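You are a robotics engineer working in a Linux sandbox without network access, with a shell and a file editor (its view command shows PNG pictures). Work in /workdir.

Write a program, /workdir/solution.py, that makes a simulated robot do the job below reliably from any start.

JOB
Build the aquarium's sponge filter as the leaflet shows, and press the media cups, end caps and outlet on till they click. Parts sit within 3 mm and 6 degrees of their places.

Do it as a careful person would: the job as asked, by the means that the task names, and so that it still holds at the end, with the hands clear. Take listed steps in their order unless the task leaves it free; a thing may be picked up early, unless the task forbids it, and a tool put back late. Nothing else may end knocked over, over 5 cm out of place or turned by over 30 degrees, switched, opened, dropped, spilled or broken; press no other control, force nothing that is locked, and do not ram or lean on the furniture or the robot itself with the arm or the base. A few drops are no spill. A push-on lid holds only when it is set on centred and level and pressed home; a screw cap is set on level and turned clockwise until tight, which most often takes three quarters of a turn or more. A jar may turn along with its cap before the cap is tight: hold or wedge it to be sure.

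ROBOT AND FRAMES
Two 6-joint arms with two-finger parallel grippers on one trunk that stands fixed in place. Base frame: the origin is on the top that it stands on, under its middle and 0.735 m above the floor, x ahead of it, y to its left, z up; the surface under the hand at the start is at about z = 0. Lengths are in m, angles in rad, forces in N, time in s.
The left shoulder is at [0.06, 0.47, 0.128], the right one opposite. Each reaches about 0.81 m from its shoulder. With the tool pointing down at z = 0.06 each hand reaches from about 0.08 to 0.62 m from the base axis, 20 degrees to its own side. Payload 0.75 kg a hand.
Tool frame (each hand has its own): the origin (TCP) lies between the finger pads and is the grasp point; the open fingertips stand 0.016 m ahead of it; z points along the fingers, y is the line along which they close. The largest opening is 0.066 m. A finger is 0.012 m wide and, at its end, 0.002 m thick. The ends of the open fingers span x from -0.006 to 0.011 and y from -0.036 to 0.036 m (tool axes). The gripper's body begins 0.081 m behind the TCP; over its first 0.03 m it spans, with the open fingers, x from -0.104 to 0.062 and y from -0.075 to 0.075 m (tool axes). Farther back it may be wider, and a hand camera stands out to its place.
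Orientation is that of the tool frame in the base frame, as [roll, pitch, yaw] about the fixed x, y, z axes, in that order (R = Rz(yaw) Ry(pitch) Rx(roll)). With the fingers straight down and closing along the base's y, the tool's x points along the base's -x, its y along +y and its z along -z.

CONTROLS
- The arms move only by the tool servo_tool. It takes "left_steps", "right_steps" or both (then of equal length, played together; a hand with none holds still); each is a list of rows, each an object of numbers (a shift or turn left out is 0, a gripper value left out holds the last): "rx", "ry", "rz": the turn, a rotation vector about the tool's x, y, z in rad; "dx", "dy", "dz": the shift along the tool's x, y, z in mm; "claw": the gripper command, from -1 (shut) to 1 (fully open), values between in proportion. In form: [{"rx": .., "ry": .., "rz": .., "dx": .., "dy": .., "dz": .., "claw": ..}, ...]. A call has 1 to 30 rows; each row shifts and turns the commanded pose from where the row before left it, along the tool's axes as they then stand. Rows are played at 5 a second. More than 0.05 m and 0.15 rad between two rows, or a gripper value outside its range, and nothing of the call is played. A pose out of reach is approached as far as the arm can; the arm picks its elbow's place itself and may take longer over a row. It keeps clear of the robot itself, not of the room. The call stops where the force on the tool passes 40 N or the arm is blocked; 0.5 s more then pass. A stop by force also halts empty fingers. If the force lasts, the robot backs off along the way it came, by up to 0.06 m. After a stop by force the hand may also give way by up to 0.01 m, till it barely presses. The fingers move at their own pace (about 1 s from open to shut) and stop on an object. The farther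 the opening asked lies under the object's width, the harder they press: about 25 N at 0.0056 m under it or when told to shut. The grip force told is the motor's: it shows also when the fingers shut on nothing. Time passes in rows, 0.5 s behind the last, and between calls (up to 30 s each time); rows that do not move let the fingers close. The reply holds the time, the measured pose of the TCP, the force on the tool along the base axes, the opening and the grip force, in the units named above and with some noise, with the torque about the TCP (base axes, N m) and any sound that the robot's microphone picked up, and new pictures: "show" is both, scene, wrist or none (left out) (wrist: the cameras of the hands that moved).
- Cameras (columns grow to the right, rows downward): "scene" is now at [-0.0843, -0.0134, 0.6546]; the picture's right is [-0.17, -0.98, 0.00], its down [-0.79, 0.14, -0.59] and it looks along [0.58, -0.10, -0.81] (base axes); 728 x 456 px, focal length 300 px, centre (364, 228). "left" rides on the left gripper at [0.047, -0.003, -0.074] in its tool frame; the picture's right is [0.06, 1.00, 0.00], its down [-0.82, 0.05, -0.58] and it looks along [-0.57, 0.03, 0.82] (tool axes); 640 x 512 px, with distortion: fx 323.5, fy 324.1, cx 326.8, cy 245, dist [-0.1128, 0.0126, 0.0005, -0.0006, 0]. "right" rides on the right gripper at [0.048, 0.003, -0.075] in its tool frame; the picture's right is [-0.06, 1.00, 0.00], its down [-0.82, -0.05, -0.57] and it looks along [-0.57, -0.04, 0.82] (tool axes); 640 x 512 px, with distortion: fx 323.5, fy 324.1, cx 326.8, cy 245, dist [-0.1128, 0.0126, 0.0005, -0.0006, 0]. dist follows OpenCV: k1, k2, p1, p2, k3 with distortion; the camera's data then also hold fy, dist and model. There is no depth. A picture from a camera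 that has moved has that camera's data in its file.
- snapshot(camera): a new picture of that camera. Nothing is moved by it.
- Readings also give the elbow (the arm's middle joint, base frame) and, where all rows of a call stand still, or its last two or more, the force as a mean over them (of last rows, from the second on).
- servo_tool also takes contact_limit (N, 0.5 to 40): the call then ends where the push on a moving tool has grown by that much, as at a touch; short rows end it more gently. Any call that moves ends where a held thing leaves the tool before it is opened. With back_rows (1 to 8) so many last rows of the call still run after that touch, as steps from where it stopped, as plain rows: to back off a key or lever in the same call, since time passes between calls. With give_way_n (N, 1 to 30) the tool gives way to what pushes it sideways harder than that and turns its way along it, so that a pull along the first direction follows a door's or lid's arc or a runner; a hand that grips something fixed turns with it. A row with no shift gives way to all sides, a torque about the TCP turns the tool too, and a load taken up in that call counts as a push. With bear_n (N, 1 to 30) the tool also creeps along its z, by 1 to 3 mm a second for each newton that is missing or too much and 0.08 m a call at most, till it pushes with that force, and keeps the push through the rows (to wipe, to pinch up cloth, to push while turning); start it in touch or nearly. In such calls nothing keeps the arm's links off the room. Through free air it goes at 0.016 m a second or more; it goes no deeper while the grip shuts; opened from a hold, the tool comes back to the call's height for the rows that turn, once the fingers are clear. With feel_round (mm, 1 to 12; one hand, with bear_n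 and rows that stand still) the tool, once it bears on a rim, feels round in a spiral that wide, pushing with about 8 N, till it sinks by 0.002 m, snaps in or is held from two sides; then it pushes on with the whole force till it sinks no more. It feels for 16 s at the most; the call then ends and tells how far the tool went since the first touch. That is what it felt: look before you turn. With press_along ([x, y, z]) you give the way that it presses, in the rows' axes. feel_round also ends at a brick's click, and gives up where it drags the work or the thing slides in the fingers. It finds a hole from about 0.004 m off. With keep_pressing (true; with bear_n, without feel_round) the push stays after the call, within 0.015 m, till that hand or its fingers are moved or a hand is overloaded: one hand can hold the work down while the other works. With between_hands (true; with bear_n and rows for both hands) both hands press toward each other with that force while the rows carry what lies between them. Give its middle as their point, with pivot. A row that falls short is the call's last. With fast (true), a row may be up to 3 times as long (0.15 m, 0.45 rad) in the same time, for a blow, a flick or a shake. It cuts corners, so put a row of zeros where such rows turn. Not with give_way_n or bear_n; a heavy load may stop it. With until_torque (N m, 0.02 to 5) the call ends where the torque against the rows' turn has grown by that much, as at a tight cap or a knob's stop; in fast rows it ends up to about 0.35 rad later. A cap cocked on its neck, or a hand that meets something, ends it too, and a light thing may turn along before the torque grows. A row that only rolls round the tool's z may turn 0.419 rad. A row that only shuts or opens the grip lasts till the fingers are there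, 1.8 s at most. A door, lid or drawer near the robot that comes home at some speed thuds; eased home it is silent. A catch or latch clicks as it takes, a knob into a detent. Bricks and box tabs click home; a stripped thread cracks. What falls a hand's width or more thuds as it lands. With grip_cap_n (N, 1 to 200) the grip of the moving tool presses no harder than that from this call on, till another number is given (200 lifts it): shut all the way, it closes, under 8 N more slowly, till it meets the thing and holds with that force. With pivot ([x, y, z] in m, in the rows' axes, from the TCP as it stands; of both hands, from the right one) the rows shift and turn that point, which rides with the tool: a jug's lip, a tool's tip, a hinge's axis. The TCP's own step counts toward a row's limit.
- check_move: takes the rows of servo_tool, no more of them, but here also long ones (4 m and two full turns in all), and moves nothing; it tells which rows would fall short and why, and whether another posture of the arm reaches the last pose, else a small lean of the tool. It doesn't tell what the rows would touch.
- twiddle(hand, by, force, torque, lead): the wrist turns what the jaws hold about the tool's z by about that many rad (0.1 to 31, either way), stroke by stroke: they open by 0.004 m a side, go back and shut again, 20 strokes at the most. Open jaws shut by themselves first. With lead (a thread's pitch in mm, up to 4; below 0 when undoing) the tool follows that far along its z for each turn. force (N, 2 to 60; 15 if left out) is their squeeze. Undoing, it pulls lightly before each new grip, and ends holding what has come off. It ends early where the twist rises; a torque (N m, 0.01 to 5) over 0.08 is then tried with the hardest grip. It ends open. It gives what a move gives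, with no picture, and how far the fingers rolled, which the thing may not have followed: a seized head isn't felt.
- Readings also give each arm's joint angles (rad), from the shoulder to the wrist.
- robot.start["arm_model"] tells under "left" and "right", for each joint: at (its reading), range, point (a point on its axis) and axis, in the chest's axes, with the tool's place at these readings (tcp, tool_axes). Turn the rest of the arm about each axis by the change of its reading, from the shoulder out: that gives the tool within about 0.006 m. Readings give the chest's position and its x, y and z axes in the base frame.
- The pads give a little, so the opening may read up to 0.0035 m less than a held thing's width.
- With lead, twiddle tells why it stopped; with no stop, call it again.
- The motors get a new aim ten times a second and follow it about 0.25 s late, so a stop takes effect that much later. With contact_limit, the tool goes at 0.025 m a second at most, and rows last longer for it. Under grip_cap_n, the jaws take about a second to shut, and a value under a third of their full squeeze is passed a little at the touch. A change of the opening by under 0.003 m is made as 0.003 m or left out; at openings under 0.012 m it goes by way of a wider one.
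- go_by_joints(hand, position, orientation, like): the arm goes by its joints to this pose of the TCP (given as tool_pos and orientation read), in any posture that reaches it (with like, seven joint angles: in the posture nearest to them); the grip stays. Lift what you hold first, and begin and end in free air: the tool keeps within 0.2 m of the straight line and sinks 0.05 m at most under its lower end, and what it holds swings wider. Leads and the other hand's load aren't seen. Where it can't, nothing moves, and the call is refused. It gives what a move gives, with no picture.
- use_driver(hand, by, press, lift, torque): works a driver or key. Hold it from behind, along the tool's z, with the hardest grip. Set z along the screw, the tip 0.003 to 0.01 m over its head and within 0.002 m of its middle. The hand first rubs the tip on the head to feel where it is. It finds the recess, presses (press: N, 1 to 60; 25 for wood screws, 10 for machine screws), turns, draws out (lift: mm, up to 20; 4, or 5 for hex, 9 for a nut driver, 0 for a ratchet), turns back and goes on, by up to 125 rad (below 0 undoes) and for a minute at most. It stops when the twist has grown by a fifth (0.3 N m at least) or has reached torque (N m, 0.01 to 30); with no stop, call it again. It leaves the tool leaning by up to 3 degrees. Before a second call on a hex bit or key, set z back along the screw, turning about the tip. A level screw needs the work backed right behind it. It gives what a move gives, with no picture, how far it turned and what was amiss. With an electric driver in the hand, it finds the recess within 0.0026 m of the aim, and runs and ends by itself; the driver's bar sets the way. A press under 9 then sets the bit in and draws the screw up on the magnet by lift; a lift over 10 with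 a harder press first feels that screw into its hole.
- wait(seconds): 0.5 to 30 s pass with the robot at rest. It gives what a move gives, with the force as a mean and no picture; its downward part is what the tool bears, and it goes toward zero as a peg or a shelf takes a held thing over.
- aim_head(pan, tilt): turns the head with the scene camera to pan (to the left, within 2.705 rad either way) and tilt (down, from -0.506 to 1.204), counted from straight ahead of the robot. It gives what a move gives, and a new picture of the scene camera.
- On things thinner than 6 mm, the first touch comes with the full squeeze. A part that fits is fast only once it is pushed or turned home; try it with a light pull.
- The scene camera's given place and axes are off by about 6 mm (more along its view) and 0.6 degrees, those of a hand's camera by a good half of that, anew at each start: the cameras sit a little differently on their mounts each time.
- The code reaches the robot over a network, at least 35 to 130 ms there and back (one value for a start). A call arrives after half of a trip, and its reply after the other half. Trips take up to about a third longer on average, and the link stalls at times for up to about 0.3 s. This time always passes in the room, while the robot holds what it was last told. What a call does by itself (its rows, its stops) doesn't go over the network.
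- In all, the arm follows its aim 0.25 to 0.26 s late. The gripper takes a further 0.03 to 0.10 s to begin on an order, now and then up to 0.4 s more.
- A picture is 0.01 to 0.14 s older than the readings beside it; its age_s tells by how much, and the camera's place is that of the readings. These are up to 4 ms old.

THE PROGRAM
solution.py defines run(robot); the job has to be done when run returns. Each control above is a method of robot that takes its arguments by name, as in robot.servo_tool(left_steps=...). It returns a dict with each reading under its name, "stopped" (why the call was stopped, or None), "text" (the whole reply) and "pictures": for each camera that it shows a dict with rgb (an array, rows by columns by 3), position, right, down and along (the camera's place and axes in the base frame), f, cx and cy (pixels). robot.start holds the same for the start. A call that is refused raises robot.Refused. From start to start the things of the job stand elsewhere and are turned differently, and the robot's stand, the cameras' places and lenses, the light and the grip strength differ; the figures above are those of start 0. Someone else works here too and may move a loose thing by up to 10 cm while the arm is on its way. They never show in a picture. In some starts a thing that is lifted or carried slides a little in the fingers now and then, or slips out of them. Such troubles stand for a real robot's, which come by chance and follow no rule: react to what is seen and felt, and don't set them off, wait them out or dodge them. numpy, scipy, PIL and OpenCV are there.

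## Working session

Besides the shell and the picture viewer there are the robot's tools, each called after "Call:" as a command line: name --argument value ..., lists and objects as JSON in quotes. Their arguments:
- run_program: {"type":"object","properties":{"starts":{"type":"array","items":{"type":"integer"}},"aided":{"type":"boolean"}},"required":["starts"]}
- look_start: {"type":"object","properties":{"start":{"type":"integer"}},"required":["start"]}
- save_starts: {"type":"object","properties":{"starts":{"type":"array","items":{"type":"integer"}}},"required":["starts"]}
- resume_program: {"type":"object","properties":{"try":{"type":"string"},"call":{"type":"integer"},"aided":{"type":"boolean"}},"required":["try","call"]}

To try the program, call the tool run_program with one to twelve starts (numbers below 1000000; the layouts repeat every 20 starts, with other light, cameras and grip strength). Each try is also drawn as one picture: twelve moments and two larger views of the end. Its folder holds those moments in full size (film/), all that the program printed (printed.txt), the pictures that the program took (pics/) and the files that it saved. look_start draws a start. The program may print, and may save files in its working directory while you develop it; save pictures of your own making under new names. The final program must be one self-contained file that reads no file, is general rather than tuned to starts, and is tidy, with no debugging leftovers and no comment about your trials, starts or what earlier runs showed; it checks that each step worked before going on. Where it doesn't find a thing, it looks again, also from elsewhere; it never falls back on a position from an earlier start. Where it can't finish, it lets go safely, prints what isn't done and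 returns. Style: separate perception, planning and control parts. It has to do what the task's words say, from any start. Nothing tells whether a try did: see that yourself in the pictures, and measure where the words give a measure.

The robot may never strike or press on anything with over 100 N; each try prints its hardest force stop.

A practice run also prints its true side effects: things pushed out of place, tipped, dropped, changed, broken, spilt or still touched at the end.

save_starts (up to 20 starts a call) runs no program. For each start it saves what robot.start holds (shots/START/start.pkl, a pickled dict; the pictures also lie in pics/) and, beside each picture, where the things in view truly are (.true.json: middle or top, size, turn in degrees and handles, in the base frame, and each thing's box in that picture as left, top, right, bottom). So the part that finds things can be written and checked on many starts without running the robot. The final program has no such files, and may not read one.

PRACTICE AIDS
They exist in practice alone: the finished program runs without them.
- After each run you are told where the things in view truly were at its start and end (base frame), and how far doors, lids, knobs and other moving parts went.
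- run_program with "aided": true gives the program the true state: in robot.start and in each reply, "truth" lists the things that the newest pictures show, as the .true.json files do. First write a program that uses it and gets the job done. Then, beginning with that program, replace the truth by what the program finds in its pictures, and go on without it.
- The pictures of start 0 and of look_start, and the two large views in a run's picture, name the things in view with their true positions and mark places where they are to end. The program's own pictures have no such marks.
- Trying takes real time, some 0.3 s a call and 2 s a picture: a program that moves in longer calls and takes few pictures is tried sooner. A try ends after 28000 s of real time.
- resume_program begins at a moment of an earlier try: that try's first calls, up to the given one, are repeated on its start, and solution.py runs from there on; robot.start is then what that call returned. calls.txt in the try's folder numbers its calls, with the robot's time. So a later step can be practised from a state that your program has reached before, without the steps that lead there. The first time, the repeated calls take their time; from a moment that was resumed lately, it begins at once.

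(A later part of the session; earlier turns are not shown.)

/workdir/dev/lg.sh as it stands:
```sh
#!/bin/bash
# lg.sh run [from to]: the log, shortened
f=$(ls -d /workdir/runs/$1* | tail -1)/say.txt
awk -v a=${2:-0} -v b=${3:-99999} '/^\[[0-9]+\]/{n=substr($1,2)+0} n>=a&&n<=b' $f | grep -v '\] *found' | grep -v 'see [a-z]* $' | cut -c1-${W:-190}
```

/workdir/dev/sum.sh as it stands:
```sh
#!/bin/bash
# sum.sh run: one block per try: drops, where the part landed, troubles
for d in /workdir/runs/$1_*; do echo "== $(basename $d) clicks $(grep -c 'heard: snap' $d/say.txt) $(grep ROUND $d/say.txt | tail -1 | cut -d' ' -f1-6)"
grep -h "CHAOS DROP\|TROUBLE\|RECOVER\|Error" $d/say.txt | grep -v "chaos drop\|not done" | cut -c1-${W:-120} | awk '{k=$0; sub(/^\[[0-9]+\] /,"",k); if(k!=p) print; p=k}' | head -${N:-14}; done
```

Call:
run_program --starts '[100,101,102,103,104,105,106,107,108,109]' --aided true

```text
start 100: the program ran to its end; ended at 1254 s after 453 calls; force stops 0; side effects: none; picture: runs/024_start100/film.png
truly, at the start (base frame, m): strainer middle [0.288, 0.119, 0.052], turned -114.0 degrees; filter sponge middle [0.346, 0.266, 0.039], turned -109.0 degrees; strainer middle [0.416, -0.15, 0.052], turned 152.0 degrees; filter sponge middle [0.386, -0.336, 0.039], turned 97.0 degrees; lift tube middle [0.469, 0.055, 0.089], turned -90.0 degrees; media cup middle [0.486, 0.121, 0.032], turned 167.0 degrees; end cap middle [0.44, 0.271, 0.018], turned 98.0 degrees; media cup middle [0.301, -0.163, 0.032], turned -56.0 degrees; end cap middle [0.293, -0.323, 0.018], turned -134.0 degrees; outlet middle [0.476, -0.123, 0.021], turned 94.0 degrees; weighted filter foot middle [0.34, -0.015, 0.026], turned -90.0 degrees; work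 board middle [0.362, -0.015, 0.012], turned -90.0 degrees; leaflet middle [0.643, -0.093, 0.133], turned -89.0 degrees
truly, at the end (base frame, m): filter sponge middle [0.337, 0.052, 0.113], turned 30.0 degrees; filter sponge middle [0.338, -0.076, 0.113], turned -79.0 degrees; lift tube middle [0.337, -0.013, 0.113], turned -22.0 degrees; media cup middle [0.338, -0.077, 0.056], turned 151.0 degrees; end cap middle [0.337, 0.051, 0.152], turned -9.0 degrees; media cup middle [0.337, 0.051, 0.056], turned -45.0 degrees; end cap middle [0.338, -0.076, 0.152], turned -42.0 degrees; outlet middle [0.33, -0.013, 0.199], turned -89.0 degrees; weighted filter foot middle [0.337, -0.013, 0.026], turned -90.0 degrees; work board middle [0.362, -0.015, 0.012], turned -90.0 degrees
chaos drop carry outl
chaos drop carry tube
chaos drop carry stra
chaos drop carry spon
chaos drop carry cap

start 101: the program ran to its end; ended at 923 s after 392 calls; force stops 0; side effects: none; picture: runs/024_start101/film.png
truly, at the start (base frame, m): strainer middle [0.494, -0.144, 0.052], turned -117.0 degrees; filter sponge middle [0.422, 0.326, 0.039], turned -179.0 degrees; strainer middle [0.412, -0.146, 0.052], turned -29.0 degrees; filter sponge middle [0.341, -0.263, 0.039], turned -90.0 degrees; lift tube middle [0.469, 0.055, 0.089], turned -90.0 degrees; media cup middle [0.345, 0.153, 0.032], turned 41.0 degrees; end cap middle [0.372, 0.27, 0.018], turned -11.0 degrees; media cup middle [0.286, -0.163, 0.032], turned 108.0 degrees; end cap middle [0.437, -0.353, 0.018], turned 145.0 degrees; outlet middle [0.415, -0.1, 0.021], turned -3.0 degrees; weighted filter foot middle [0.339, -0.015, 0.026], turned -90.0 degrees; work board middle [0.362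, -0.015, 0.012], turned -90.0 degrees; leaflet middle [0.658, 0.015, 0.133], turned -93.0 degrees
truly, at the end (base frame, m): filter sponge middle [0.34, 0.05, 0.113], turned -158.0 degrees; filter sponge middle [0.34, -0.078, 0.113], turned 137.0 degrees; lift tube middle [0.34, -0.015, 0.113], turned -68.0 degrees; media cup middle [0.34, 0.05, 0.056], turned 39.0 degrees; end cap middle [0.34, 0.05, 0.152], turned 37.0 degrees; media cup middle [0.34, -0.078, 0.056], turned 123.0 degrees; end cap middle [0.34, -0.078, 0.152], turned 34.0 degrees; outlet middle [0.334, -0.015, 0.199], turned -88.0 degrees; weighted filter foot middle [0.34, -0.014, 0.026], turned -90.0 degrees; work board middle [0.362, -0.015, 0.012], turned -90.0 degrees
chaos drop carry spon

start 102: the program ran to its end; ended at 723 s after 175 calls; force stops 0; side effects: none; picture: runs/024_start102/film.png
truly, at the start (base frame, m): strainer middle [0.484, 0.12, 0.052], turned -166.0 degrees; filter sponge middle [0.36, 0.354, 0.039], turned -90.0 degrees; strainer middle [0.419, -0.113, 0.035], turned -39.0 degrees; filter sponge middle [0.398, -0.252, 0.039], turned -109.0 degrees; lift tube middle [0.469, 0.055, 0.089], turned -90.0 degrees; media cup middle [0.486, 0.19, 0.032], turned 39.0 degrees; end cap middle [0.323, 0.28, 0.018], turned -18.0 degrees; media cup middle [0.278, -0.239, 0.032], turned -164.0 degrees; end cap middle [0.461, -0.328, 0.018], turned 75.0 degrees; outlet middle [0.414, -0.082, 0.021], turned 94.0 degrees; weighted filter foot middle [0.339, -0.015, 0.026], turned -90.0 degrees; work board middle [0.362, -0.015, 0.012], turned -90.0 degrees; leaflet middle [0.654, 0.049, 0.133], turned -89.0 degrees
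truly, at the end (base frame, m): strainer middle [0.484, 0.12, 0.052], turned -166.0 degrees; filter sponge middle [0.36, 0.354, 0.039], turned -90.0 degrees; strainer middle [0.325, -0.357, 0.02], turned -159.0 degrees; filter sponge middle [0.398, -0.252, 0.039], turned -109.0 degrees; lift tube middle [0.47, 0.054, 0.089], turned -92.0 degrees; media cup middle [0.455, 0.088, 0.034], turned 33.0 degrees; end cap middle [0.323, 0.28, 0.018], turned -18.0 degrees; media cup middle [0.339, 0.047, 0.056], turned 8.0 degrees; end cap middle [0.461, -0.328, 0.018], turned 75.0 degrees; outlet middle [0.253, -0.154, 0.021], turned 31.0 degrees; weighted filter foot middle [0.339, -0.017, 0.026], turned -90.0 degrees; work board middle [0.362, -0.015, 0.012], turned -90.0 degrees
chaos drop lift outl
chaos drop carry cup
there is no way to take a media cup
there is no way to take a media cup
there is no way to take a media cup
there is no way to take a media cup
there is no way to take a media cup
there is no way to take a media cup
there is no way to take a media cup
not done: the media cup is not home on its place
not done: the lift tube is not home on its place
not done: the strainer is not home on its place
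not done: the strainer is not home on its place
not done: the sponge is not home on its place
not done: the sponge is not home on its place
not done: the end cap is not home on its place
not done: the end cap is not home on its place
not done: the outlet is not home on its place

start 103: the program ran to its end; ended at 1042 s after 423 calls; force stops 0; side effects: none; picture: runs/024_start103/film.png
truly, at the start (base frame, m): strainer middle [0.416, 0.201, 0.052], turned 32.0 degrees; filter sponge middle [0.466, 0.369, 0.039], turned 167.0 degrees; strainer middle [0.454, -0.116, 0.052], turned -16.0 degrees; filter sponge middle [0.449, -0.242, 0.039], turned 113.0 degrees; lift tube middle [0.469, 0.155, 0.089], turned -90.0 degrees; media cup middle [0.484, 0.288, 0.032], turned -158.0 degrees; end cap middle [0.334, 0.361, 0.018], turned -105.0 degrees; media cup middle [0.28, -0.09, 0.032], turned -90.0 degrees; end cap middle [0.283, -0.215, 0.018], turned 91.0 degrees; outlet middle [0.48, -0.045, 0.021], turned -60.0 degrees; weighted filter foot middle [0.339, 0.085, 0.026], turned -90.0 degrees; work board middle [0.362, 0.085, 0.012], turned -90.0 degrees; leaflet middle [0.667, 0.064, 0.133], turned -90.0 degrees
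truly, at the end (base frame, m): filter sponge middle [0.339, 0.151, 0.113], turned 141.0 degrees; filter sponge middle [0.339, 0.023, 0.113], turned 140.0 degrees; lift tube middle [0.34, 0.087, 0.113], turned -68.0 degrees; media cup middle [0.34, 0.023, 0.056], turned 41.0 degrees; end cap middle [0.339, 0.151, 0.152], turned -173.0 degrees; media cup middle [0.339, 0.151, 0.056], turned -64.0 degrees; end cap middle [0.34, 0.023, 0.152], turned -5.0 degrees; outlet middle [0.333, 0.087, 0.199], turned -87.0 degrees; weighted filter foot middle [0.339, 0.087, 0.026], turned -90.0 degrees; work board middle [0.362, 0.085, 0.012], turned -90.0 degrees
chaos drop carry cup
chaos drop carry tube
the lift tube is not where it was
the end cap is not where it was

start 104: the program ran to its end; ended at 1093 s after 433 calls; force stops 0; side effects: none; picture: runs/024_start104/film.png
truly, at the start (base frame, m): strainer middle [0.341, 0.175, 0.052], turned 12.0 degrees; filter sponge middle [0.445, 0.255, 0.039], turned -70.0 degrees; strainer middle [0.288, -0.217, 0.052], turned -66.0 degrees; filter sponge middle [0.447, -0.363, 0.039], turned 39.0 degrees; lift tube middle [0.469, 0.055, 0.089], turned -90.0 degrees; media cup middle [0.487, 0.116, 0.032], turned 84.0 degrees; end cap middle [0.288, 0.325, 0.018], turned -165.0 degrees; media cup middle [0.49, -0.123, 0.032], turned 73.0 degrees; end cap middle [0.516, -0.195, 0.018], turned 166.0 degrees; outlet middle [0.415, -0.078, 0.021], turned 72.0 degrees; weighted filter foot middle [0.34, -0.015, 0.026], turned -90.0 degrees; work board middle [0.362, -0.015, 0.012], turned -90.0 degrees; leaflet middle [0.664, -0.026, 0.133], turned -90.0 degrees
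truly, at the end (base frame, m): filter sponge middle [0.335, 0.051, 0.113], turned -111.0 degrees; filter sponge middle [0.334, -0.076, 0.113], turned 84.0 degrees; lift tube middle [0.335, -0.013, 0.113], turned -58.0 degrees; media cup middle [0.335, -0.076, 0.056], turned 63.0 degrees; end cap middle [0.335, 0.051, 0.152], turned 68.0 degrees; media cup middle [0.335, 0.052, 0.056], turned 74.0 degrees; end cap middle [0.335, -0.076, 0.152], turned -97.0 degrees; outlet middle [0.328, -0.013, 0.199], turned -88.0 degrees; weighted filter foot middle [0.335, -0.012, 0.026], turned -90.0 degrees; work board middle [0.362, -0.015, 0.012], turned -90.0 degrees
chaos drop lift tube
chaos drop carry spon
chaos drop carry cap

start 105: the program ran to its end; ended at 2057 s after 674 calls; force stops 0; side effects: none; picture: runs/024_start105/film.png
truly, at the start (base frame, m): strainer middle [0.454, 0.146, 0.052], turned 77.0 degrees; filter sponge middle [0.317, 0.34, 0.039], turned -34.0 degrees; strainer middle [0.486, -0.224, 0.052], turned 41.0 degrees; filter sponge middle [0.373, -0.368, 0.039], turned 110.0 degrees; lift tube middle [0.469, 0.055, 0.089], turned -90.0 degrees; media cup middle [0.312, 0.139, 0.032], turned -70.0 degrees; end cap middle [0.404, 0.277, 0.018], turned -108.0 degrees; media cup middle [0.484, -0.154, 0.032], turned 25.0 degrees; end cap middle [0.31, -0.248, 0.018], turned 51.0 degrees; outlet middle [0.43, -0.024, 0.021], turned 153.0 degrees; weighted filter foot middle [0.34, -0.015, 0.026], turned -90.0 degrees; work board middle [0.362, -0.015, 0.012], turned -90.0 degrees; leaflet middle [0.652, 0.047, 0.133], turned -93.0 degrees
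truly, at the end (base frame, m): strainer middle [0.336, 0.046, 0.111], turned 59.0 degrees; filter sponge middle [0.336, 0.046, 0.113], turned 80.0 degrees; strainer middle [0.336, -0.081, 0.111], turned 71.0 degrees; filter sponge middle [0.336, -0.081, 0.113], turned -11.0 degrees; lift tube middle [0.336, -0.017, 0.113], turned -116.0 degrees; media cup middle [0.336, 0.047, 0.056], turned -87.0 degrees; end cap middle [0.404, 0.277, 0.018], turned -108.0 degrees; media cup middle [0.336, -0.081, 0.056], turned 81.0 degrees; end cap middle [0.31, -0.248, 0.018], turned 51.0 degrees; outlet middle [0.254, -0.176, 0.021], turned 30.0 degrees; weighted filter foot middle [0.336, -0.017, 0.026], turned -90.0 degrees; work board middle [0.362, -0.015, 0.012], turned -90.0 degrees
the left arm stopped in row 6 (left hand): the held thing left the too
the right arm stopped in row 9 (right hand): the held thing left the t
the right arm stopped in row 16 (right hand): the held thing left the 
chaos drop lift stra
chaos drop hover spon
not found: strainer
not found: strainer
not found: strainer
not found: strainer
not found: strainer
not found: strainer
not found: strainer
not done: the strainer is not home on its place
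not done: the end cap is not home on its place
not done: the end cap is not home on its place
not done: the outlet is not home on its place

start 106: the program ran to its end; ended at 1104 s after 445 calls; force stops 0; side effects: none; picture: runs/024_start106/film.png
truly, at the start (base frame, m): strainer middle [0.505, 0.16, 0.052], turned 109.0 degrees; filter sponge middle [0.448, 0.25, 0.039], turned -56.0 degrees; strainer middle [0.417, -0.039, 0.052], turned 65.0 degrees; filter sponge middle [0.354, -0.294, 0.039], turned 29.0 degrees; lift tube middle [0.469, 0.055, 0.089], turned -90.0 degrees; media cup middle [0.279, 0.16, 0.032], turned -90.0 degrees; end cap middle [0.445, 0.325, 0.018], turned 104.0 degrees; media cup middle [0.313, -0.176, 0.032], turned 142.0 degrees; end cap middle [0.514, -0.097, 0.018], turned -18.0 degrees; outlet middle [0.503, -0.039, 0.021], turned -56.0 degrees; weighted filter foot middle [0.34, -0.015, 0.026], turned -90.0 degrees; work board middle [0.362, -0.015, 0.012], turned -90.0 degrees; leaflet middle [0.655, 0.018, 0.133], turned -89.0 degrees
truly, at the end (base frame, m): filter sponge middle [0.338, 0.048, 0.113], turned -71.0 degrees; filter sponge middle [0.337, -0.081, 0.113], turned 50.0 degrees; lift tube middle [0.337, -0.017, 0.113], turned -54.0 degrees; media cup middle [0.337, -0.08, 0.056], turned 18.0 degrees; end cap middle [0.337, 0.048, 0.152], turned -45.0 degrees; media cup middle [0.337, 0.048, 0.056], turned 149.0 degrees; end cap middle [0.337, -0.081, 0.152], turned 28.0 degrees; outlet middle [0.331, -0.017, 0.199], turned -88.0 degrees; weighted filter foot middle [0.337, -0.016, 0.026], turned -90.0 degrees; work board middle [0.362, -0.015, 0.012], turned -90.0 degrees
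chaos drop lift cup
the media cup is not where it was
chaos drop carry stra
chaos drop lift spon

start 107: the program ran to its end; ended at 1422 s after 362 calls; force stops 0; side effects: none; picture: runs/024_start107/film.png
truly, at the start (base frame, m): strainer middle [0.473, -0.139, 0.052], turned 60.0 degrees; filter sponge middle [0.368, 0.27, 0.039], turned -109.0 degrees; strainer middle [0.35, -0.167, 0.052], turned -178.0 degrees; filter sponge middle [0.389, -0.359, 0.039], turned -15.0 degrees; lift tube middle [0.469, 0.055, 0.089], turned -90.0 degrees; media cup middle [0.33, 0.168, 0.032], turned -133.0 degrees; end cap middle [0.448, 0.28, 0.018], turned -19.0 degrees; media cup middle [0.279, -0.19, 0.032], turned -90.0 degrees; end cap middle [0.478, -0.28, 0.018], turned -137.0 degrees; outlet middle [0.454, -0.085, 0.021], turned -80.0 degrees; weighted filter foot middle [0.339, -0.015, 0.026], turned -90.0 degrees; work board middle [0.362, -0.015, 0.012], turned -90.0 degrees; leaflet middle [0.665, 0.011, 0.133], turned -90.0 degrees
truly, at the end (base frame, m): strainer middle [0.339, -0.079, 0.111], turned 80.0 degrees; filter sponge middle [0.34, 0.049, 0.113], turned 29.0 degrees; strainer middle [0.34, 0.049, 0.111], turned 50.0 degrees; filter sponge middle [0.389, -0.359, 0.039], turned -15.0 degrees; lift tube middle [0.339, -0.015, 0.113], turned 8.0 degrees; media cup middle [0.34, 0.049, 0.056], turned -126.0 degrees; end cap middle [0.448, 0.28, 0.018], turned -19.0 degrees; media cup middle [0.339, -0.079, 0.056], turned -66.0 degrees; end cap middle [0.478, -0.28, 0.018], turned -137.0 degrees; outlet middle [0.252, -0.335, 0.021], turned 60.0 degrees; weighted filter foot middle [0.34, -0.015, 0.026], turned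 -90.0 degrees; work board middle [0.362, -0.015, 0.012], turned -90.0 degrees
chaos drop lift tube
chaos drop lift stra
there is no way to take a strainer
there is no way to take a strainer
there is no way to take a strainer
there is no way to take a strainer
there is no way to take a strainer
there is no way to take a strainer
there is no way to take a strainer
not done: the strainer is not home on its place
not done: the sponge is not home on its place
not done: the end cap is not home on its place
not done: the end cap is not home on its place
not done: the outlet is not home on its place

start 108: the program ran to its end; ended at 1144 s after 457 calls; force stops 0; side effects: none; picture: runs/024_start108/film.png
truly, at the start (base frame, m): strainer middle [0.306, 0.201, 0.052], turned -105.0 degrees; filter sponge middle [0.43, 0.285, 0.039], turned 177.0 degrees; strainer middle [0.495, -0.145, 0.052], turned -129.0 degrees; filter sponge middle [0.451, -0.276, 0.039], turned 24.0 degrees; lift tube middle [0.469, 0.055, 0.089], turned -90.0 degrees; media cup middle [0.464, 0.175, 0.032], turned 57.0 degrees; end cap middle [0.319, 0.312, 0.018], turned 49.0 degrees; media cup middle [0.352, -0.242, 0.032], turned 69.0 degrees; end cap middle [0.356, -0.371, 0.018], turned 113.0 degrees; outlet middle [0.438, -0.165, 0.021], turned 105.0 degrees; weighted filter foot middle [0.34, -0.015, 0.026], turned -90.0 degrees; work board middle [0.362, -0.015, 0.012], turned -90.0 degrees; leaflet middle [0.662, -0.003, 0.133], turned -89.0 degrees
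truly, at the end (base frame, m): filter sponge middle [0.338, 0.052, 0.113], turned 148.0 degrees; filter sponge middle [0.338, -0.077, 0.113], turned -103.0 degrees; lift tube middle [0.339, -0.013, 0.113], turned -62.0 degrees; media cup middle [0.338, 0.051, 0.056], turned 40.0 degrees; end cap middle [0.338, 0.051, 0.152], turned -53.0 degrees; media cup middle [0.338, -0.077, 0.056], turned 17.0 degrees; end cap middle [0.338, -0.077, 0.152], turned -64.0 degrees; outlet middle [0.332, -0.013, 0.199], turned -89.0 degrees; weighted filter foot middle [0.338, -0.013, 0.026], turned -90.0 degrees; work board middle [0.362, -0.015, 0.012], turned -90.0 degrees
chaos drop hover cup
chaos drop lift stra
chaos drop lift spon

start 109: the program ran to its end; ended at 1103 s after 439 calls; force stops 0; side effects: none; picture: runs/024_start109/film.png
truly, at the start (base frame, m): strainer middle [0.512, 0.086, 0.052], turned -20.0 degrees; filter sponge middle [0.478, 0.248, 0.039], turned -173.0 degrees; strainer middle [0.311, 0.064, 0.02], turned 135.0 degrees; filter sponge middle [0.41, -0.365, 0.039], turned -54.0 degrees; lift tube middle [0.469, 0.005, 0.089], turned -90.0 degrees; media cup middle [0.298, 0.101, 0.032], turned 80.0 degrees; end cap middle [0.335, 0.192, 0.018], turned 93.0 degrees; media cup middle [0.473, -0.235, 0.032], turned -67.0 degrees; end cap middle [0.317, -0.301, 0.018], turned -91.0 degrees; outlet middle [0.425, -0.122, 0.021], turned 98.0 degrees; weighted filter foot middle [0.34, -0.065, 0.026], turned -90.0 degrees; work board middle [0.362, -0.065, 0.012], turned -90.0 degrees; leaflet middle [0.661, -0.078, 0.133], turned -89.0 degrees
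truly, at the end (base frame, m): filter sponge middle [0.337, 0.002, 0.113], turned -171.0 degrees; filter sponge middle [0.337, -0.127, 0.113], turned -21.0 degrees; lift tube middle [0.337, -0.063, 0.113], turned -88.0 degrees; media cup middle [0.337, 0.001, 0.056], turned 69.0 degrees; end cap middle [0.337, 0.001, 0.152], turned -171.0 degrees; media cup middle [0.336, -0.127, 0.056], turned -48.0 degrees; end cap middle [0.337, -0.127, 0.152], turned 30.0 degrees; outlet middle [0.331, -0.063, 0.199], turned -89.0 degrees; weighted filter foot middle [0.337, -0.063, 0.026], turned -90.0 degrees; work board middle [0.362, -0.065, 0.012], turned -90.0 degrees
chaos drop lift outl
chaos drop hover stra
chaos drop carry cap
```

```bash
cd /workdir/dev; ./sum.sh 024
```

```text
== 024_start100 clicks 5 [441] ROUND open 0 t 1207.9
[26] CHAOS DROP carry outl [ 442. -160.  152.]
[27] RECOVER outlet [456, -176, 27] t0
[117] CHAOS DROP carry tube [406.  28. 192.]
[118] RECOVER tube [398, 28, 89] t0
[201] CHAOS DROP carry stra [ 288. -189.  110.]
[202] RECOVER strainer [337, 51, 111] t0; strainer [281, -187, 21] t95
[282] CHAOS DROP carry spon [ 414. -301.  207.]
[283] RECOVER sponge [337, 52, 113] t0; sponge [437, -308, 39] t0
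[334] CHAOS DROP carry cap [437. 236. 186.]
[335] RECOVER cap [438, 232, 18] t0; cap [293, -323, 18] t0
== 024_start101 clicks 5 [380] ROUND open 0 t 878.8
[200] CHAOS DROP carry spon [442. 227. 196.]
[201] RECOVER sponge [475, 237, 39] t0; sponge [341, -263, 39] t0
== 024_start102 clicks 1 [167] ROUND open 9 t 663.5
[26] CHAOS DROP lift outl [420. -82.  51.]
[27] RECOVER outlet [394, -73, 21] t90
[89] CHAOS DROP carry cup [437. 121. 134.]
[90] RECOVER cup [455, 88, 34] t90; cup [278, -239, 32] t0
[137] TROUBLE there is no way to take a media cup
== 024_start103 clicks 5 [411] ROUND open 0 t 998.3
[58] CHAOS DROP carry cup [334.  21. 262.]
[59] RECOVER cup [339, 21, 57] t0; cup [339, 150, 56] t0
[97] CHAOS DROP carry tube [426. 144. 185.]
[98] RECOVER tube [494, 159, 23] t99
[109] TROUBLE the lift tube is not where it was
[109] RECOVER tube [494, 159, 23] t99
[344] TROUBLE the end cap is not where it was
[344] RECOVER cap [339, 151, 152] t0; cap [273, -278, 18] t0
== 024_start104 clicks 5 [422] ROUND open 0 t 1048.5
[114] CHAOS DROP lift tube [476.  60. 119.]
[115] RECOVER tube [471, 54, 89] t1
[264] CHAOS DROP carry spon [ 459. -359.  152.]
[265] RECOVER sponge [335, 51, 113] t0; sponge [451, -363, 39] t0
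[346] CHAOS DROP carry cap [ 527. -189.  104.]
[347] RECOVER cap [335, 51, 152] t0; cap [507, -191, 18] t0
== 024_start105 clicks 2 [621] ROUND open 4 t 1874.1
[46] TROUBLE the left arm stopped in row 6 (left hand): the held thing left the tool; the commanded pose is now the meas
[46] RECOVER cup [313, 130, 32] t0; cup [484, -154, 32] t0
[95] TROUBLE the right arm stopped in row 9 (right hand): the held thing left the tool; the commanded pose is now the me
[95] RECOVER cup [338, 50, 56] t0; cup [466, -153, 32] t0
[113] TROUBLE the right arm stopped in row 16 (right hand): the held thing left the tool; the commanded pose is now the 
[113] RECOVER cup [338, 50, 56] t0; cup [433, -131, 32] t0
[226] CHAOS DROP lift stra [ 496. -216.   79.]
[227] RECOVER strainer [337, 49, 111] t0; strainer [490, -222, 52] t0
[310] CHAOS DROP hover spon [334. -78. 205.]
[311] RECOVER sponge [336, 46, 113] t0; sponge [113, -200, 26] t90
[390] TROUBLE not found: strainer
== 024_start106 clicks 5 [433] ROUND open 0 t 1060.7
[56] CHAOS DROP lift cup [279. 159.  62.]
[57] RECOVER cup [278, 160, 32] t0; cup [339, 48, 56] t0
[67] TROUBLE the media cup is not where it was
[67] RECOVER cup [333, 144, 32] t0; cup [339, 48, 56] t0
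[191] CHAOS DROP carry stra [376. -56. 154.]
[192] RECOVER strainer [337, 48, 111] t0; strainer [435, -53, 21] t95
[294] CHAOS DROP lift spon [ 354. -296.   69.]
[295] RECOVER sponge [338, 48, 113] t0; sponge [354, -296, 39] t0
== 024_start107 clicks 2 [357] ROUND open 5 t 1320.3
[110] CHAOS DROP lift tube [476.  56. 114.]
[111] RECOVER tube [470, 56, 89] t0
[192] CHAOS DROP lift stra [ 482. -136.   79.]
[193] RECOVER strainer [477, -137, 52] t0; strainer [350, -167, 52] t0
[337] TROUBLE there is no way to take a strainer
== 024_start108 clicks 5 [445] ROUND open 0 t 1099.2
[80] CHAOS DROP hover cup [345. -82.  86.]
[81] RECOVER cup [339, 50, 56] t0; cup [353, -81, 63] t18
[174] CHAOS DROP lift stra [309. 198.  82.]
[175] RECOVER strainer [304, 201, 52] t0; strainer [495, -145, 52] t0
[289] CHAOS DROP lift spon [ 453. -281.   67.]
[290] RECOVER sponge [339, 51, 113] t0; sponge [451, -277, 39] t0
== 024_start109 clicks 5 [428] ROUND open 0 t 1060.7
[24] CHAOS DROP lift outl [ 417. -129.   49.]
[25] RECOVER outlet [422, -122, 21] t90
[163] CHAOS DROP hover stra [336.  -8. 144.]
[164] RECOVER strainer [332, 168, 21] t95; strainer [310, 64, 20] t95
[354] CHAOS DROP carry cap [ 316. -299.  153.]
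[355] RECOVER cap [337, 1, 152] t0; cap [322, -294, 18] t0
```

```bash
cd /workdir/dev; W=210 ./lg.sh 024_start107 235 300 | grep -v 'glide\|lean \|sight' | head -40; echo; W=210 ./lg.sh 024_start105 310 392 | grep -v 'glide\|lean \|sight' | head -40
```

```text
[236]   see right !foot:0.00/77/0.0
[236] TAKE stra right cost 0.4 slants 30 30 w 15  [ 485. -134.   52.] t0 strainer [477, -137, 52] t0; strainer [340, 49, 111] t0
[239]   see right tube:0.96/53/5.8
[244]    grip 16 -> 0.0145 32.1
[246]   see right cup:0.73/15/1.1 stra:1.00/167/2.1
[246]   in hand [-1.5 -1.8 -2.9  1.4 -1.3  0.8]
[249]   see right foot:1.00/164/4.9 tube:0.85/174/3.7 cup:0.92/24/1.3 stra:0.99/169/0.4
[250]   see left tube:0.85/314/2.8 cup:0.84/109/2.4 stra:0.91/240/2.0 cup:0.84/96/2.3 stra:0.92/147/5.8
[253]   see right tube:0.83/180/3.1 cup:0.88/17/0.5 stra:0.99/169/0.3
[254]   see left tube:0.84/314/2.6 cup:0.81/113/1.0 stra:0.92/231/1.5 cup:0.82/85/1.6 stra:0.92/142/3.6
[264] CHECK stra click False home True [-0.8 -0.   1.1 -0.3  0.1  0. ] strainer [339, -79, 111] t0; strainer [340, 49, 111] t0; foot [340, -15, 26] t0
[264] ROUND open 5 t 724.5 cpu 239 worst h,t [1.2 0.5]
[270]   see left spon:0.99/285/5.4 foot:0.99/12/4.0
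[270] TAKE spon left cost 0.2 slants 30 29 w 51  [374. 273.  39.] t0 sponge [368, 270, 39] t0; sponge [389, -359, 39] t0
[277]    grip 51 -> 0.0442 3.1
[279]   see left spon:0.97/349/1.8
[279]   in hand [ 2.   0.8 -0.6  0.5  0.5 -2.2]
[283]   see left spon:0.87/348/0.7 tube:0.94/87/4.0 cup:0.93/39/4.3 stra:0.88/34/2.0
[284]   see right spon:0.78/202/2.6 tube:0.83/185/1.8 cup:1.00/53/1.4 stra:0.98/153/1.7 stra:0.97/89/0.6
[287]   see left spon:0.87/349/1.2 tube:0.91/95/3.0 cup:0.86/32/1.5 stra:0.80/19/0.7
[288]   see right spon:0.71/201/2.3 tube:0.83/188/1.1 stra:0.98/136/0.9 cup:1.00/54/0.8 stra:0.98/90/0.4
[291]    slide 43.9
[292]    slid 48.8 0.0 sponge [340, 49, 113] t0; sponge [389, -359, 39] t0
[296]   see left !stra:0.35/24/2.4
[296]    refute left strainer True 157 misfit 0.81 share 0.18 [348.  52. 110.] strainer [339, -79, 111] t0; strainer [340, 49, 111] t0
[297] CHECK spon click False home True [-0.5  0.3  1.7 -0.6 -0.5  0. ] sponge [340, 49, 113] t0; sponge [389, -359, 39] t0; foot [340, -15, 26] t0
[297] ROUND open 5 t 800.9 cpu 252 worst h,t [1.9 0.8]

[310] CHAOS DROP hover spon [334. -78. 205.]
[311] TROUBLE chaos drop hover spon
[311] RECOVER sponge [336, 46, 113] t0; sponge [113, -200, 26] t90
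[313] ROUND open 4 t 845.0 cpu 253 worst h,t [0.9 0.8]
[317]   see scene !stra:0.00/10/0.0
[317]    new spon [ 103. -220.   26.] t90 0.76/0.98  sponge [336, 46, 113] t0; sponge [95, -221, 25] t90
[319] TAKE spon right cost 1.3 slants 41 50 w 51  [ 102. -220.   26.] t91 sponge [336, 46, 113] t0; sponge [95, -221, 25] t90
[322]   see right spon:0.94/331/4.3
[328]    grip 51 -> 0.0443 2.6
[330]   see right spon:0.74/347/3.3
[330]   in hand [-0.3  0.2  2.3 -2.6  0.5  2. ]
[334]   see right spon:0.87/114/2.3 tube:0.92/99/2.0 spon:0.75/344/1.5 stra:0.90/32/0.8
[335]   see left spon:0.74/142/2.4 tube:0.65/165/2.5 stra:0.94/148/3.0 cup:1.00/33/0.7
[337]   see right tube:0.91/119/2.1 spon:1.00/105/1.0 spon:0.75/349/2.2 stra:0.86/30/0.4
[338]   see left spon:0.81/150/3.7 tube:0.64/166/1.7 stra:0.88/124/1.6 cup:1.00/32/0.5
[341]    slide 43.7
[342]    slid 49.1 0.8 sponge [336, 46, 113] t0; sponge [338, -83, 175] t5
[346]   see right !stra:0.21/24/1.7
[346]    refute right strainer True 163 misfit 0.84 share 0.13 [341. -77. 111.] strainer [336, 46, 111] t0; strainer [336, -81, 111] t0
[347]   see left spon:0.77/147/5.1
[347] CHECK spon click False home True [-0.5  0.6  0.9 -0.4  1.   0. ] sponge [336, 46, 113] t0; sponge [336, -81, 113] t0; foot [336, -17, 26] t0
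[347] ROUND open 4 t 932.0 cpu 267 worst h,t [1.1 1.1]
[350]   see scene !stra:0.00/10/0.0
[350] SEARCH {'strainer': 1}
[352]   see right tube:0.88/264/4.3 spon:0.62/326/4.7
[355]   see left cup:0.92/54/4.5
[370] SEARCH {'strainer': 1}
[372]   see right !spon:0.35/73/1.7
[375]   see left !spon:0.30/28/0.5
[377]   see left !spon:0.46/116/0.4
[384]   see right !foot:0.84/58/6.3 !spon:0.36/62/2.5
[390] TROUBLE not found: strainer
[390] ROUND open 4 t 1052.4 cpu 284 worst h,t [0.1 0.9]
[392]   see scene !stra:0.00/10/0.0
[392] SEARCH {'strainer': 1}
```

```bash
cd /workdir/dev; wc -l p*.py harness.py chaos.py; cat build.sh; cat p7_world.py
```

```text
   106 p1_geom.py
   102 p2_solid.py
   136 p3_parts.py
   248 p4_edges.py
   238 p5_belief.py
   159 p6_find.py
   290 p7_world.py
   329 p8_plan.py
   122 p9_control.py
   387 pa_job.py
    18 plan1.py
    14 plan2.py
    12 plan3.py
   111 harness.py
    35 chaos.py
  2307 total
#!/bin/bash
# build.sh [extra files]: concatenates the pieces into solution.py
cd /workdir/dev; cat p[0-9a-z]_*.py "$@" > ../solution.py; python3 -m py_compile ../solution.py && wc -l ../solution.py


# ======================================================================
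# Perception, part 4: what is known about the robot and the things round it.
# ======================================================================

def tool_reading(reply, side):
    rotation = Rotation.from_euler("xyz", reply[side + "_orientation"]).as_matrix()
    return pose(reply[side + "_tool_pos"], rotation)


def camera_doubt(frame, shift, angle):
    """Covariance of a camera's mounting, which is least sure along its view."""
    axes = both(frame[:3, :3])
    return axes @ spread(np.array([1, 1, 2.2]) * shift, angle) @ axes.T


def jaws(width):
    """The two fingers at an opening, as (shape, pose in the tool's frame)."""
    return [(shape, pose(side * width / 2 * Y)) for side, shape in FINGERS.items()]


class Limb:
    """What is believed about one arm, its hand and its camera."""

    PLAY = spread(0.6, 0.15)

    def __init__(self, belief, start, side):
        self.side, self.width = side, start[side + "_width"]
        self.chain = Chain(start["arm_model"][side], start["chest position"])
        self.linkage = Linkage(belief, self.chain)
        self.tool = Frame(belief, self.linkage, np.eye(4), self.PLAY)
        self.reading = tool_reading(start, side)
        self.mount = inverse(self.reading) @ Picture(side, start["pictures"][side]).reported
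        self.camera = Frame(belief, self.tool, self.mount, camera_doubt(self.mount, 2.2, 0.25))
        self.linkage.set(self.chain.solve(self.reading))

    def follow(self, reading):
        """Takes a new reading of the tool's pose."""
        move = twist_between(self.reading, reading)
        way = np.linalg.norm(move[:3]) + 0.15 * np.linalg.norm(move[3:])
        self.reading = reading
        self.linkage.set(self.chain.solve(reading))
        self.tool.fade(np.exp(-way / 0.15), self.PLAY)
        slot = self.linkage.slot
        self.linkage.belief.covariance[slot, slot] += Linkage.PRIOR * way * 0.001

    def pieces(self, tool=None):
        """The arm as it stands, or with its tool at another pose, as (shape, pose)."""
        tool = self.tool.pose if tool is None else tool
        upper, fore, _ = self.linkage.frames(self.linkage.solve(tool))
        hand = [(PALM, np.eye(4))] + jaws(self.width)
        return [(UPPER_ARM, upper), (FOREARM, fore)] + [(shape, tool @ at) for shape, at in hand]


class World:
    """The robot and the things round it, kept up to date from readings and pictures."""

    GOOD_MATCH = 0.5
    MOST_SURPRISE = 6.0
    PLAIN_VIEW = 20
    SLACKS = (2.5, 7)

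    def __init__(self, start):
        self.belief, self.bodies = Belief(), []
        self.limbs = {side: Limb(self.belief, start, side) for side in ("left", "right")}
        self.head, self.head_reported = Frame(self.belief, self.belief, np.eye(4), np.eye(6)), np.eye(4)

    def read(self, reply):
        for side, limb in self.limbs.items():
            limb.follow(tool_reading(reply, side))
            limb.width = reply[side + "_width"]

    def of_kind(self, kind):
        return [body for body in self.bodies if body.kind is kind]

    @property
    def foot(self):
        return self.of_kind(FOOT)[0]

    def work(self):
        """The foot and all that sits on it."""
        return [body for body in self.bodies if body.kind is FOOT or isinstance(body.parent, Body)]

    def part_on(self, step):
        return next((body for body in self.bodies if body.step is step), None)

    def open_steps(self):
        return [step for step in STEPS if not any(body.step is step and body.home for body in self.bodies)]

    def vacancies(self):
        """The empty places whose turn it is."""
        steps = [step for step in STEPS if not self.part_on(step)] if self.of_kind(FOOT) else []
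        return [step for step in steps if step.kind is steps[0].kind]

    def misfit(self, body, step):
        """How far a part is from a place: sideways, in height, in tilt and in its turn about the vertical."""
        offset = inverse(self.foot.pose @ step.seat) @ body.pose
        yaw = abs(np.arctan2(offset[1, 0], offset[0, 0])) * body.kind.keyed
        return np.hypot(*offset[:2, 3]), offset[2, 3], tilt_of(offset), yaw

    def engaged(self, body, step):
        """Whether a part has gone past the mouth of a place."""
        aside, height, tilt, _ = self.misfit(body, step)
        return body.kind is step.kind and aside < 9 * MM and -5 * MM < height < step.depth - 3 * MM and tilt < 12 * DEG

    def sits(self, body, within):
        """Whether a fitted part stands straight, and no higher than this above its place."""
        _, height, tilt, _ = self.misfit(body, body.step)
        return height < within and tilt < 5 * DEG

    def loose(self, *kinds):
        return [body for body in self.bodies if body.kind in kinds and body.parent is self.belief]

    def missing(self):
        return +Counter({kind: kind.count - len(self.of_kind(kind)) for kind in KINDS})

    def shape_of(self, body):
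        """A body's shape as it is now: a soft one is squashed to the jaws' opening."""
        for limb in self.limbs.values():
            if body.kind.soft and body.parent is limb.tool:
                across, loss = body.local[1, :3], max(0, 1 - limb.width / body.kind.grips[0].width)
                shape = copy.copy(body.kind)
                squash = pose(rotation=np.eye(3) - loss * np.outer(across, across))
                shape.solids = [solid.moved(squash) for solid in shape.solids]
                return shape
        return body.kind

    def things(self, but=(), limbs=True):
        """Everything that is known, as (shape, pose)."""
        arms = [piece for limb in self.limbs.values() if limbs and limb not in but for piece in limb.pieces()]
        room = [(TABLE, np.eye(4))] + [(LEAFLET_ROOM, board.pose) for board in self.of_kind(BOARD)]
        return [(self.shape_of(body), body.pose) for body in self.bodies if body not in but] + arms + room

    @staticmethod
    def over(body, spots, margin=0.0):
        """Which of the spots lie above an upright thing."""
        local, half = (spots[:, :2] - body.pose[:2, 3]) @ body.pose[:2, :2], body.kind.points[:, :2].max(0)
        if body.kind.keyed:
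            return (np.abs(local) < half + margin).all(1)
        return np.linalg.norm(local, axis=1) < half[0] + margin

    def level(self, kind, spots):
        """The height of what a thing would rest on at each spot."""
        supports = [] if kind is BOARD else self.of_kind(BOARD)
        if kind in PARTS:
            supports += [body for body in self.work() if body.kind in (FOOT, CUP, SPONGE)]
        result = np.zeros(len(spots))
        for body in supports:
            top = body.pose[2, 3] + (FOOT_TOP if body.kind is FOOT else body.kind.points[:, 2].max())
            result = np.maximum(result, top * self.over(body, spots, 3 * MM if body.kind is BOARD else -3 * MM))
        return result

    def camera_of(self, picture):
        """The frame of the camera that took a picture, brought up to date."""
        if picture.camera in self.limbs:
            limb = self.limbs[picture.camera]
            limb.follow(picture.reported @ inverse(limb.mount))
            return limb.camera
        if not np.allclose(picture.reported, self.head_reported, atol=2e-3):
            self.head_reported = picture.reported
            self.head.place(self.belief, picture.reported, camera_doubt(picture.reported, 5, 0.6))
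        return self.head

    def scenery(self, camera, but=()):
        """Everything that is known, as (solids, pose in the camera's frame)."""
        view = inverse(camera.pose)
        return [(shape.solids, view @ frame) for shape, frame in self.things(but)]

    def match(self, picture, camera, frame, shape, others, slack=np.zeros((6, 6))):
        """Looks for a shape that rides on a frame; a good match goes into the belief.

        `slack` allows for a move that is not known of, and asks for a better match.
        """
        expected = frame.seen_from(camera)[0]
        axes = both(camera.pose[:3, :3].T @ frame.parent.pose[:3, :3])
        unmodelled = spread(0.1 + 2 * shape.reach, 0.1)
        unmodelled[:3, :3] += 0.003 ** 2 * np.outer(expected[:3, 3], expected[:3, 3])
        doubt = frame.doubt_from(camera) + axes @ slack @ axes.T + unmodelled
        match = Match(picture, shape.solids, expected, doubt, others)
        match.good = match.quality > self.GOOD_MATCH + 0.1 * slack.any() and match.surprise < self.MOST_SURPRISE
        if match.good:
            rows, measured = match.evidence()
            frame.loosen(slack)
            frame.measure(camera, measured, rows, np.eye(len(rows)) + rows @ unmodelled @ rows.T)
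        return match

    def calibrate(self, picture):
        """Finds how a hand's camera sits on its mount, from the open fingers in its picture."""
        camera, limb = self.camera_of(picture), self.limbs[picture.camera]
        blades, roots = ([solid.moved(at) for shape, at in jaws(limb.width) for solid in shape.solids[part]]
                         for part in (slice(0, 1), slice(1, None)))
        return self.match(picture, camera, limb.tool, Shape(blades), [(roots, limb.tool.seen_from(camera)[0])])

    def observe(self, picture, bodies):
        """Matches each of the bodies that is in view, the plainest first."""
        camera, matches = self.camera_of(picture), {}
        for body in sorted(bodies, key=lambda body: -self.plainness(picture, camera, body)):
            if self.plainness(picture, camera, body) > 0:
                shape, others = self.shape_of(body), self.scenery(camera, [body])
                matches[body] = self.match(picture, camera, body, shape, others)
                for size in self.SLACKS:
                    if self.contradicts(picture, body, matches[body]):
                        match = self.match(picture, camera, body, shape, others, body.slack(size))
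                        matches[body] = match if match.good else matches[body]
        return matches

    def in_plain_view(self, picture, body, match):
        """Whether enough of a body should show to tell that it is not there."""
        framed = picture.frames(body.kind, body.seen_from(self.camera_of(picture))[0])
        return match.count >= self.PLAIN_VIEW * (1 if framed else 5)

    def contradicts(self, picture, body, match):
        return not match.good and self.in_plain_view(picture, body, match)

    @staticmethod
    def plainness(picture, camera, body):
        """How large a body shows, against how far off it may be in the picture."""
        points = transform(body.seen_from(camera)[0], body.kind.points[::3])
        pixels = picture.project(points)
        pixels = pixels[picture.inside(pixels) & (points[:, 2] > 0.02)]
        if len(pixels) < 4:
            return 0.0
        doubt = np.sqrt(np.trace(body.doubt_from(camera)[:3, :3])) / np.linalg.norm(points, axis=1).mean()
        return np.sqrt(np.ptp(pixels, axis=0).prod()) / (2 + doubt * picture.focal[0])

    def review(self, picture, afresh=(), margin=0.0):
        """Matches everything in view, and looks anew for what is missing or not where it was.

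        The bodies in `afresh` are looked for anew in any case.  The search goes as far as
        `margin` beyond the board.  Returns the bodies that were seen.
        """
        matches = self.observe(picture, self.bodies)
        camera, seen = self.camera_of(picture), {body for body, match in matches.items() if match.good}
        # A missing part may be what hides a fitted one, so these are doubted only when nothing is missing.
        fitted = [body for body in self.bodies if body.step and not self.missing()]
        doubted = [body for body in self.loose(FOOT, *PARTS) + fitted
                   if body in matches and (body in afresh or body not in seen)
                   and matches[body].count >= self.PLAIN_VIEW and picture.frames(body.kind, body.seen_from(camera)[0])]
        if not doubted and not self.missing():
            return seen
        riders = [body for body in self.bodies if body.parent in doubted]
        finder = Finder(picture, camera.pose, self.scenery(camera, doubted + riders), self.level)
        doubted = [body for body in doubted if body not in riders]
        gone = [body for body in doubted if body not in seen and finder.refutes(body.kind, body.pose)]
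        for body in doubted:
            if body.step and body not in gone:
                finder.accept(body.kind, body.pose)
        self.bodies = [body for body in self.bodies if body.kind is FOOT or body not in gone]
        doubted = [body for body in doubted if body in self.bodies and not body.step]
        known = [Sighting(body.kind, None, body.leaning, body.pose, matches[body].quality,
                          *finder.gain(body.kind, body.pose)) for body in doubted if body in seen]
        seats = [(step.kind, self.foot.pose @ step.seat @ pose(height * Z)) for step in self.vacancies()
                 for height in np.arange(0, step.depth + 3 * MM, 10 * MM)]

        def region(spots):
            if self.of_kind(BOARD):
                return self.over(self.of_kind(BOARD)[0], spots, margin + 10 * MM)
            return (np.abs(spots[:, :2] - WORK_PLACE) < (0.25, 0.4)).all(1)

        for sighting in finder.find(self.missing() + Counter(body.kind for body in doubted), region, known, seats):
            offsets = {body: np.linalg.norm((body.pose - sighting.frame)[:3, 3])
                       for body in doubted if body.kind is sighting.kind}
            body = min(offsets, key=offsets.get, default=None)
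            if body and self.missing()[body.kind] and offsets[body] > 3 * body.kind.reach:
                body = None
            doubted = [other for other in doubted if other is not body]
            if sighting.rest is not None:
                seen.add(self._take_in(picture, camera, sighting, inverse(finder.view) @ sighting.frame, body))
        return seen

    def _take_in(self, picture, camera, sighting, seen, body):
        """Puts a body, a new one if none is given, where it was sighted."""
        kind, rest, leaning, frame = sighting[:4]
        if kind in (FOOT, BOARD) and frame[0, 0] < 0:
            rest, frame, seen = (each @ about(Z, np.pi) for each in (rest, frame, seen))
        if body is None:
            body = Body(kind, self.belief, self.belief, frame, np.eye(6))
            self.bodies.append(body)
        leaning = leaning or kind in PARTS and transform(rest, kind.points)[:, 2].min() > 2 * BOARD_TOP
        body.rest(frame if leaning else rest, 10, leaning)
        along_view = block_diag(0.02 ** 2 * np.outer(seen[:3, 3], seen[:3, 3]), np.zeros((3, 3)))
        body.measure(camera, seen, np.eye(6), spread(1.5 + 10 * kind.reach, 3) + along_view)
        self.observe(picture, [body])
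        for step in self.vacancies():
            if self.engaged(body, step):
                body.attach(self.foot)
                body.step = step
                body.home = kind.soft and self.sits(body, 3.5 * MM)
        return body
```

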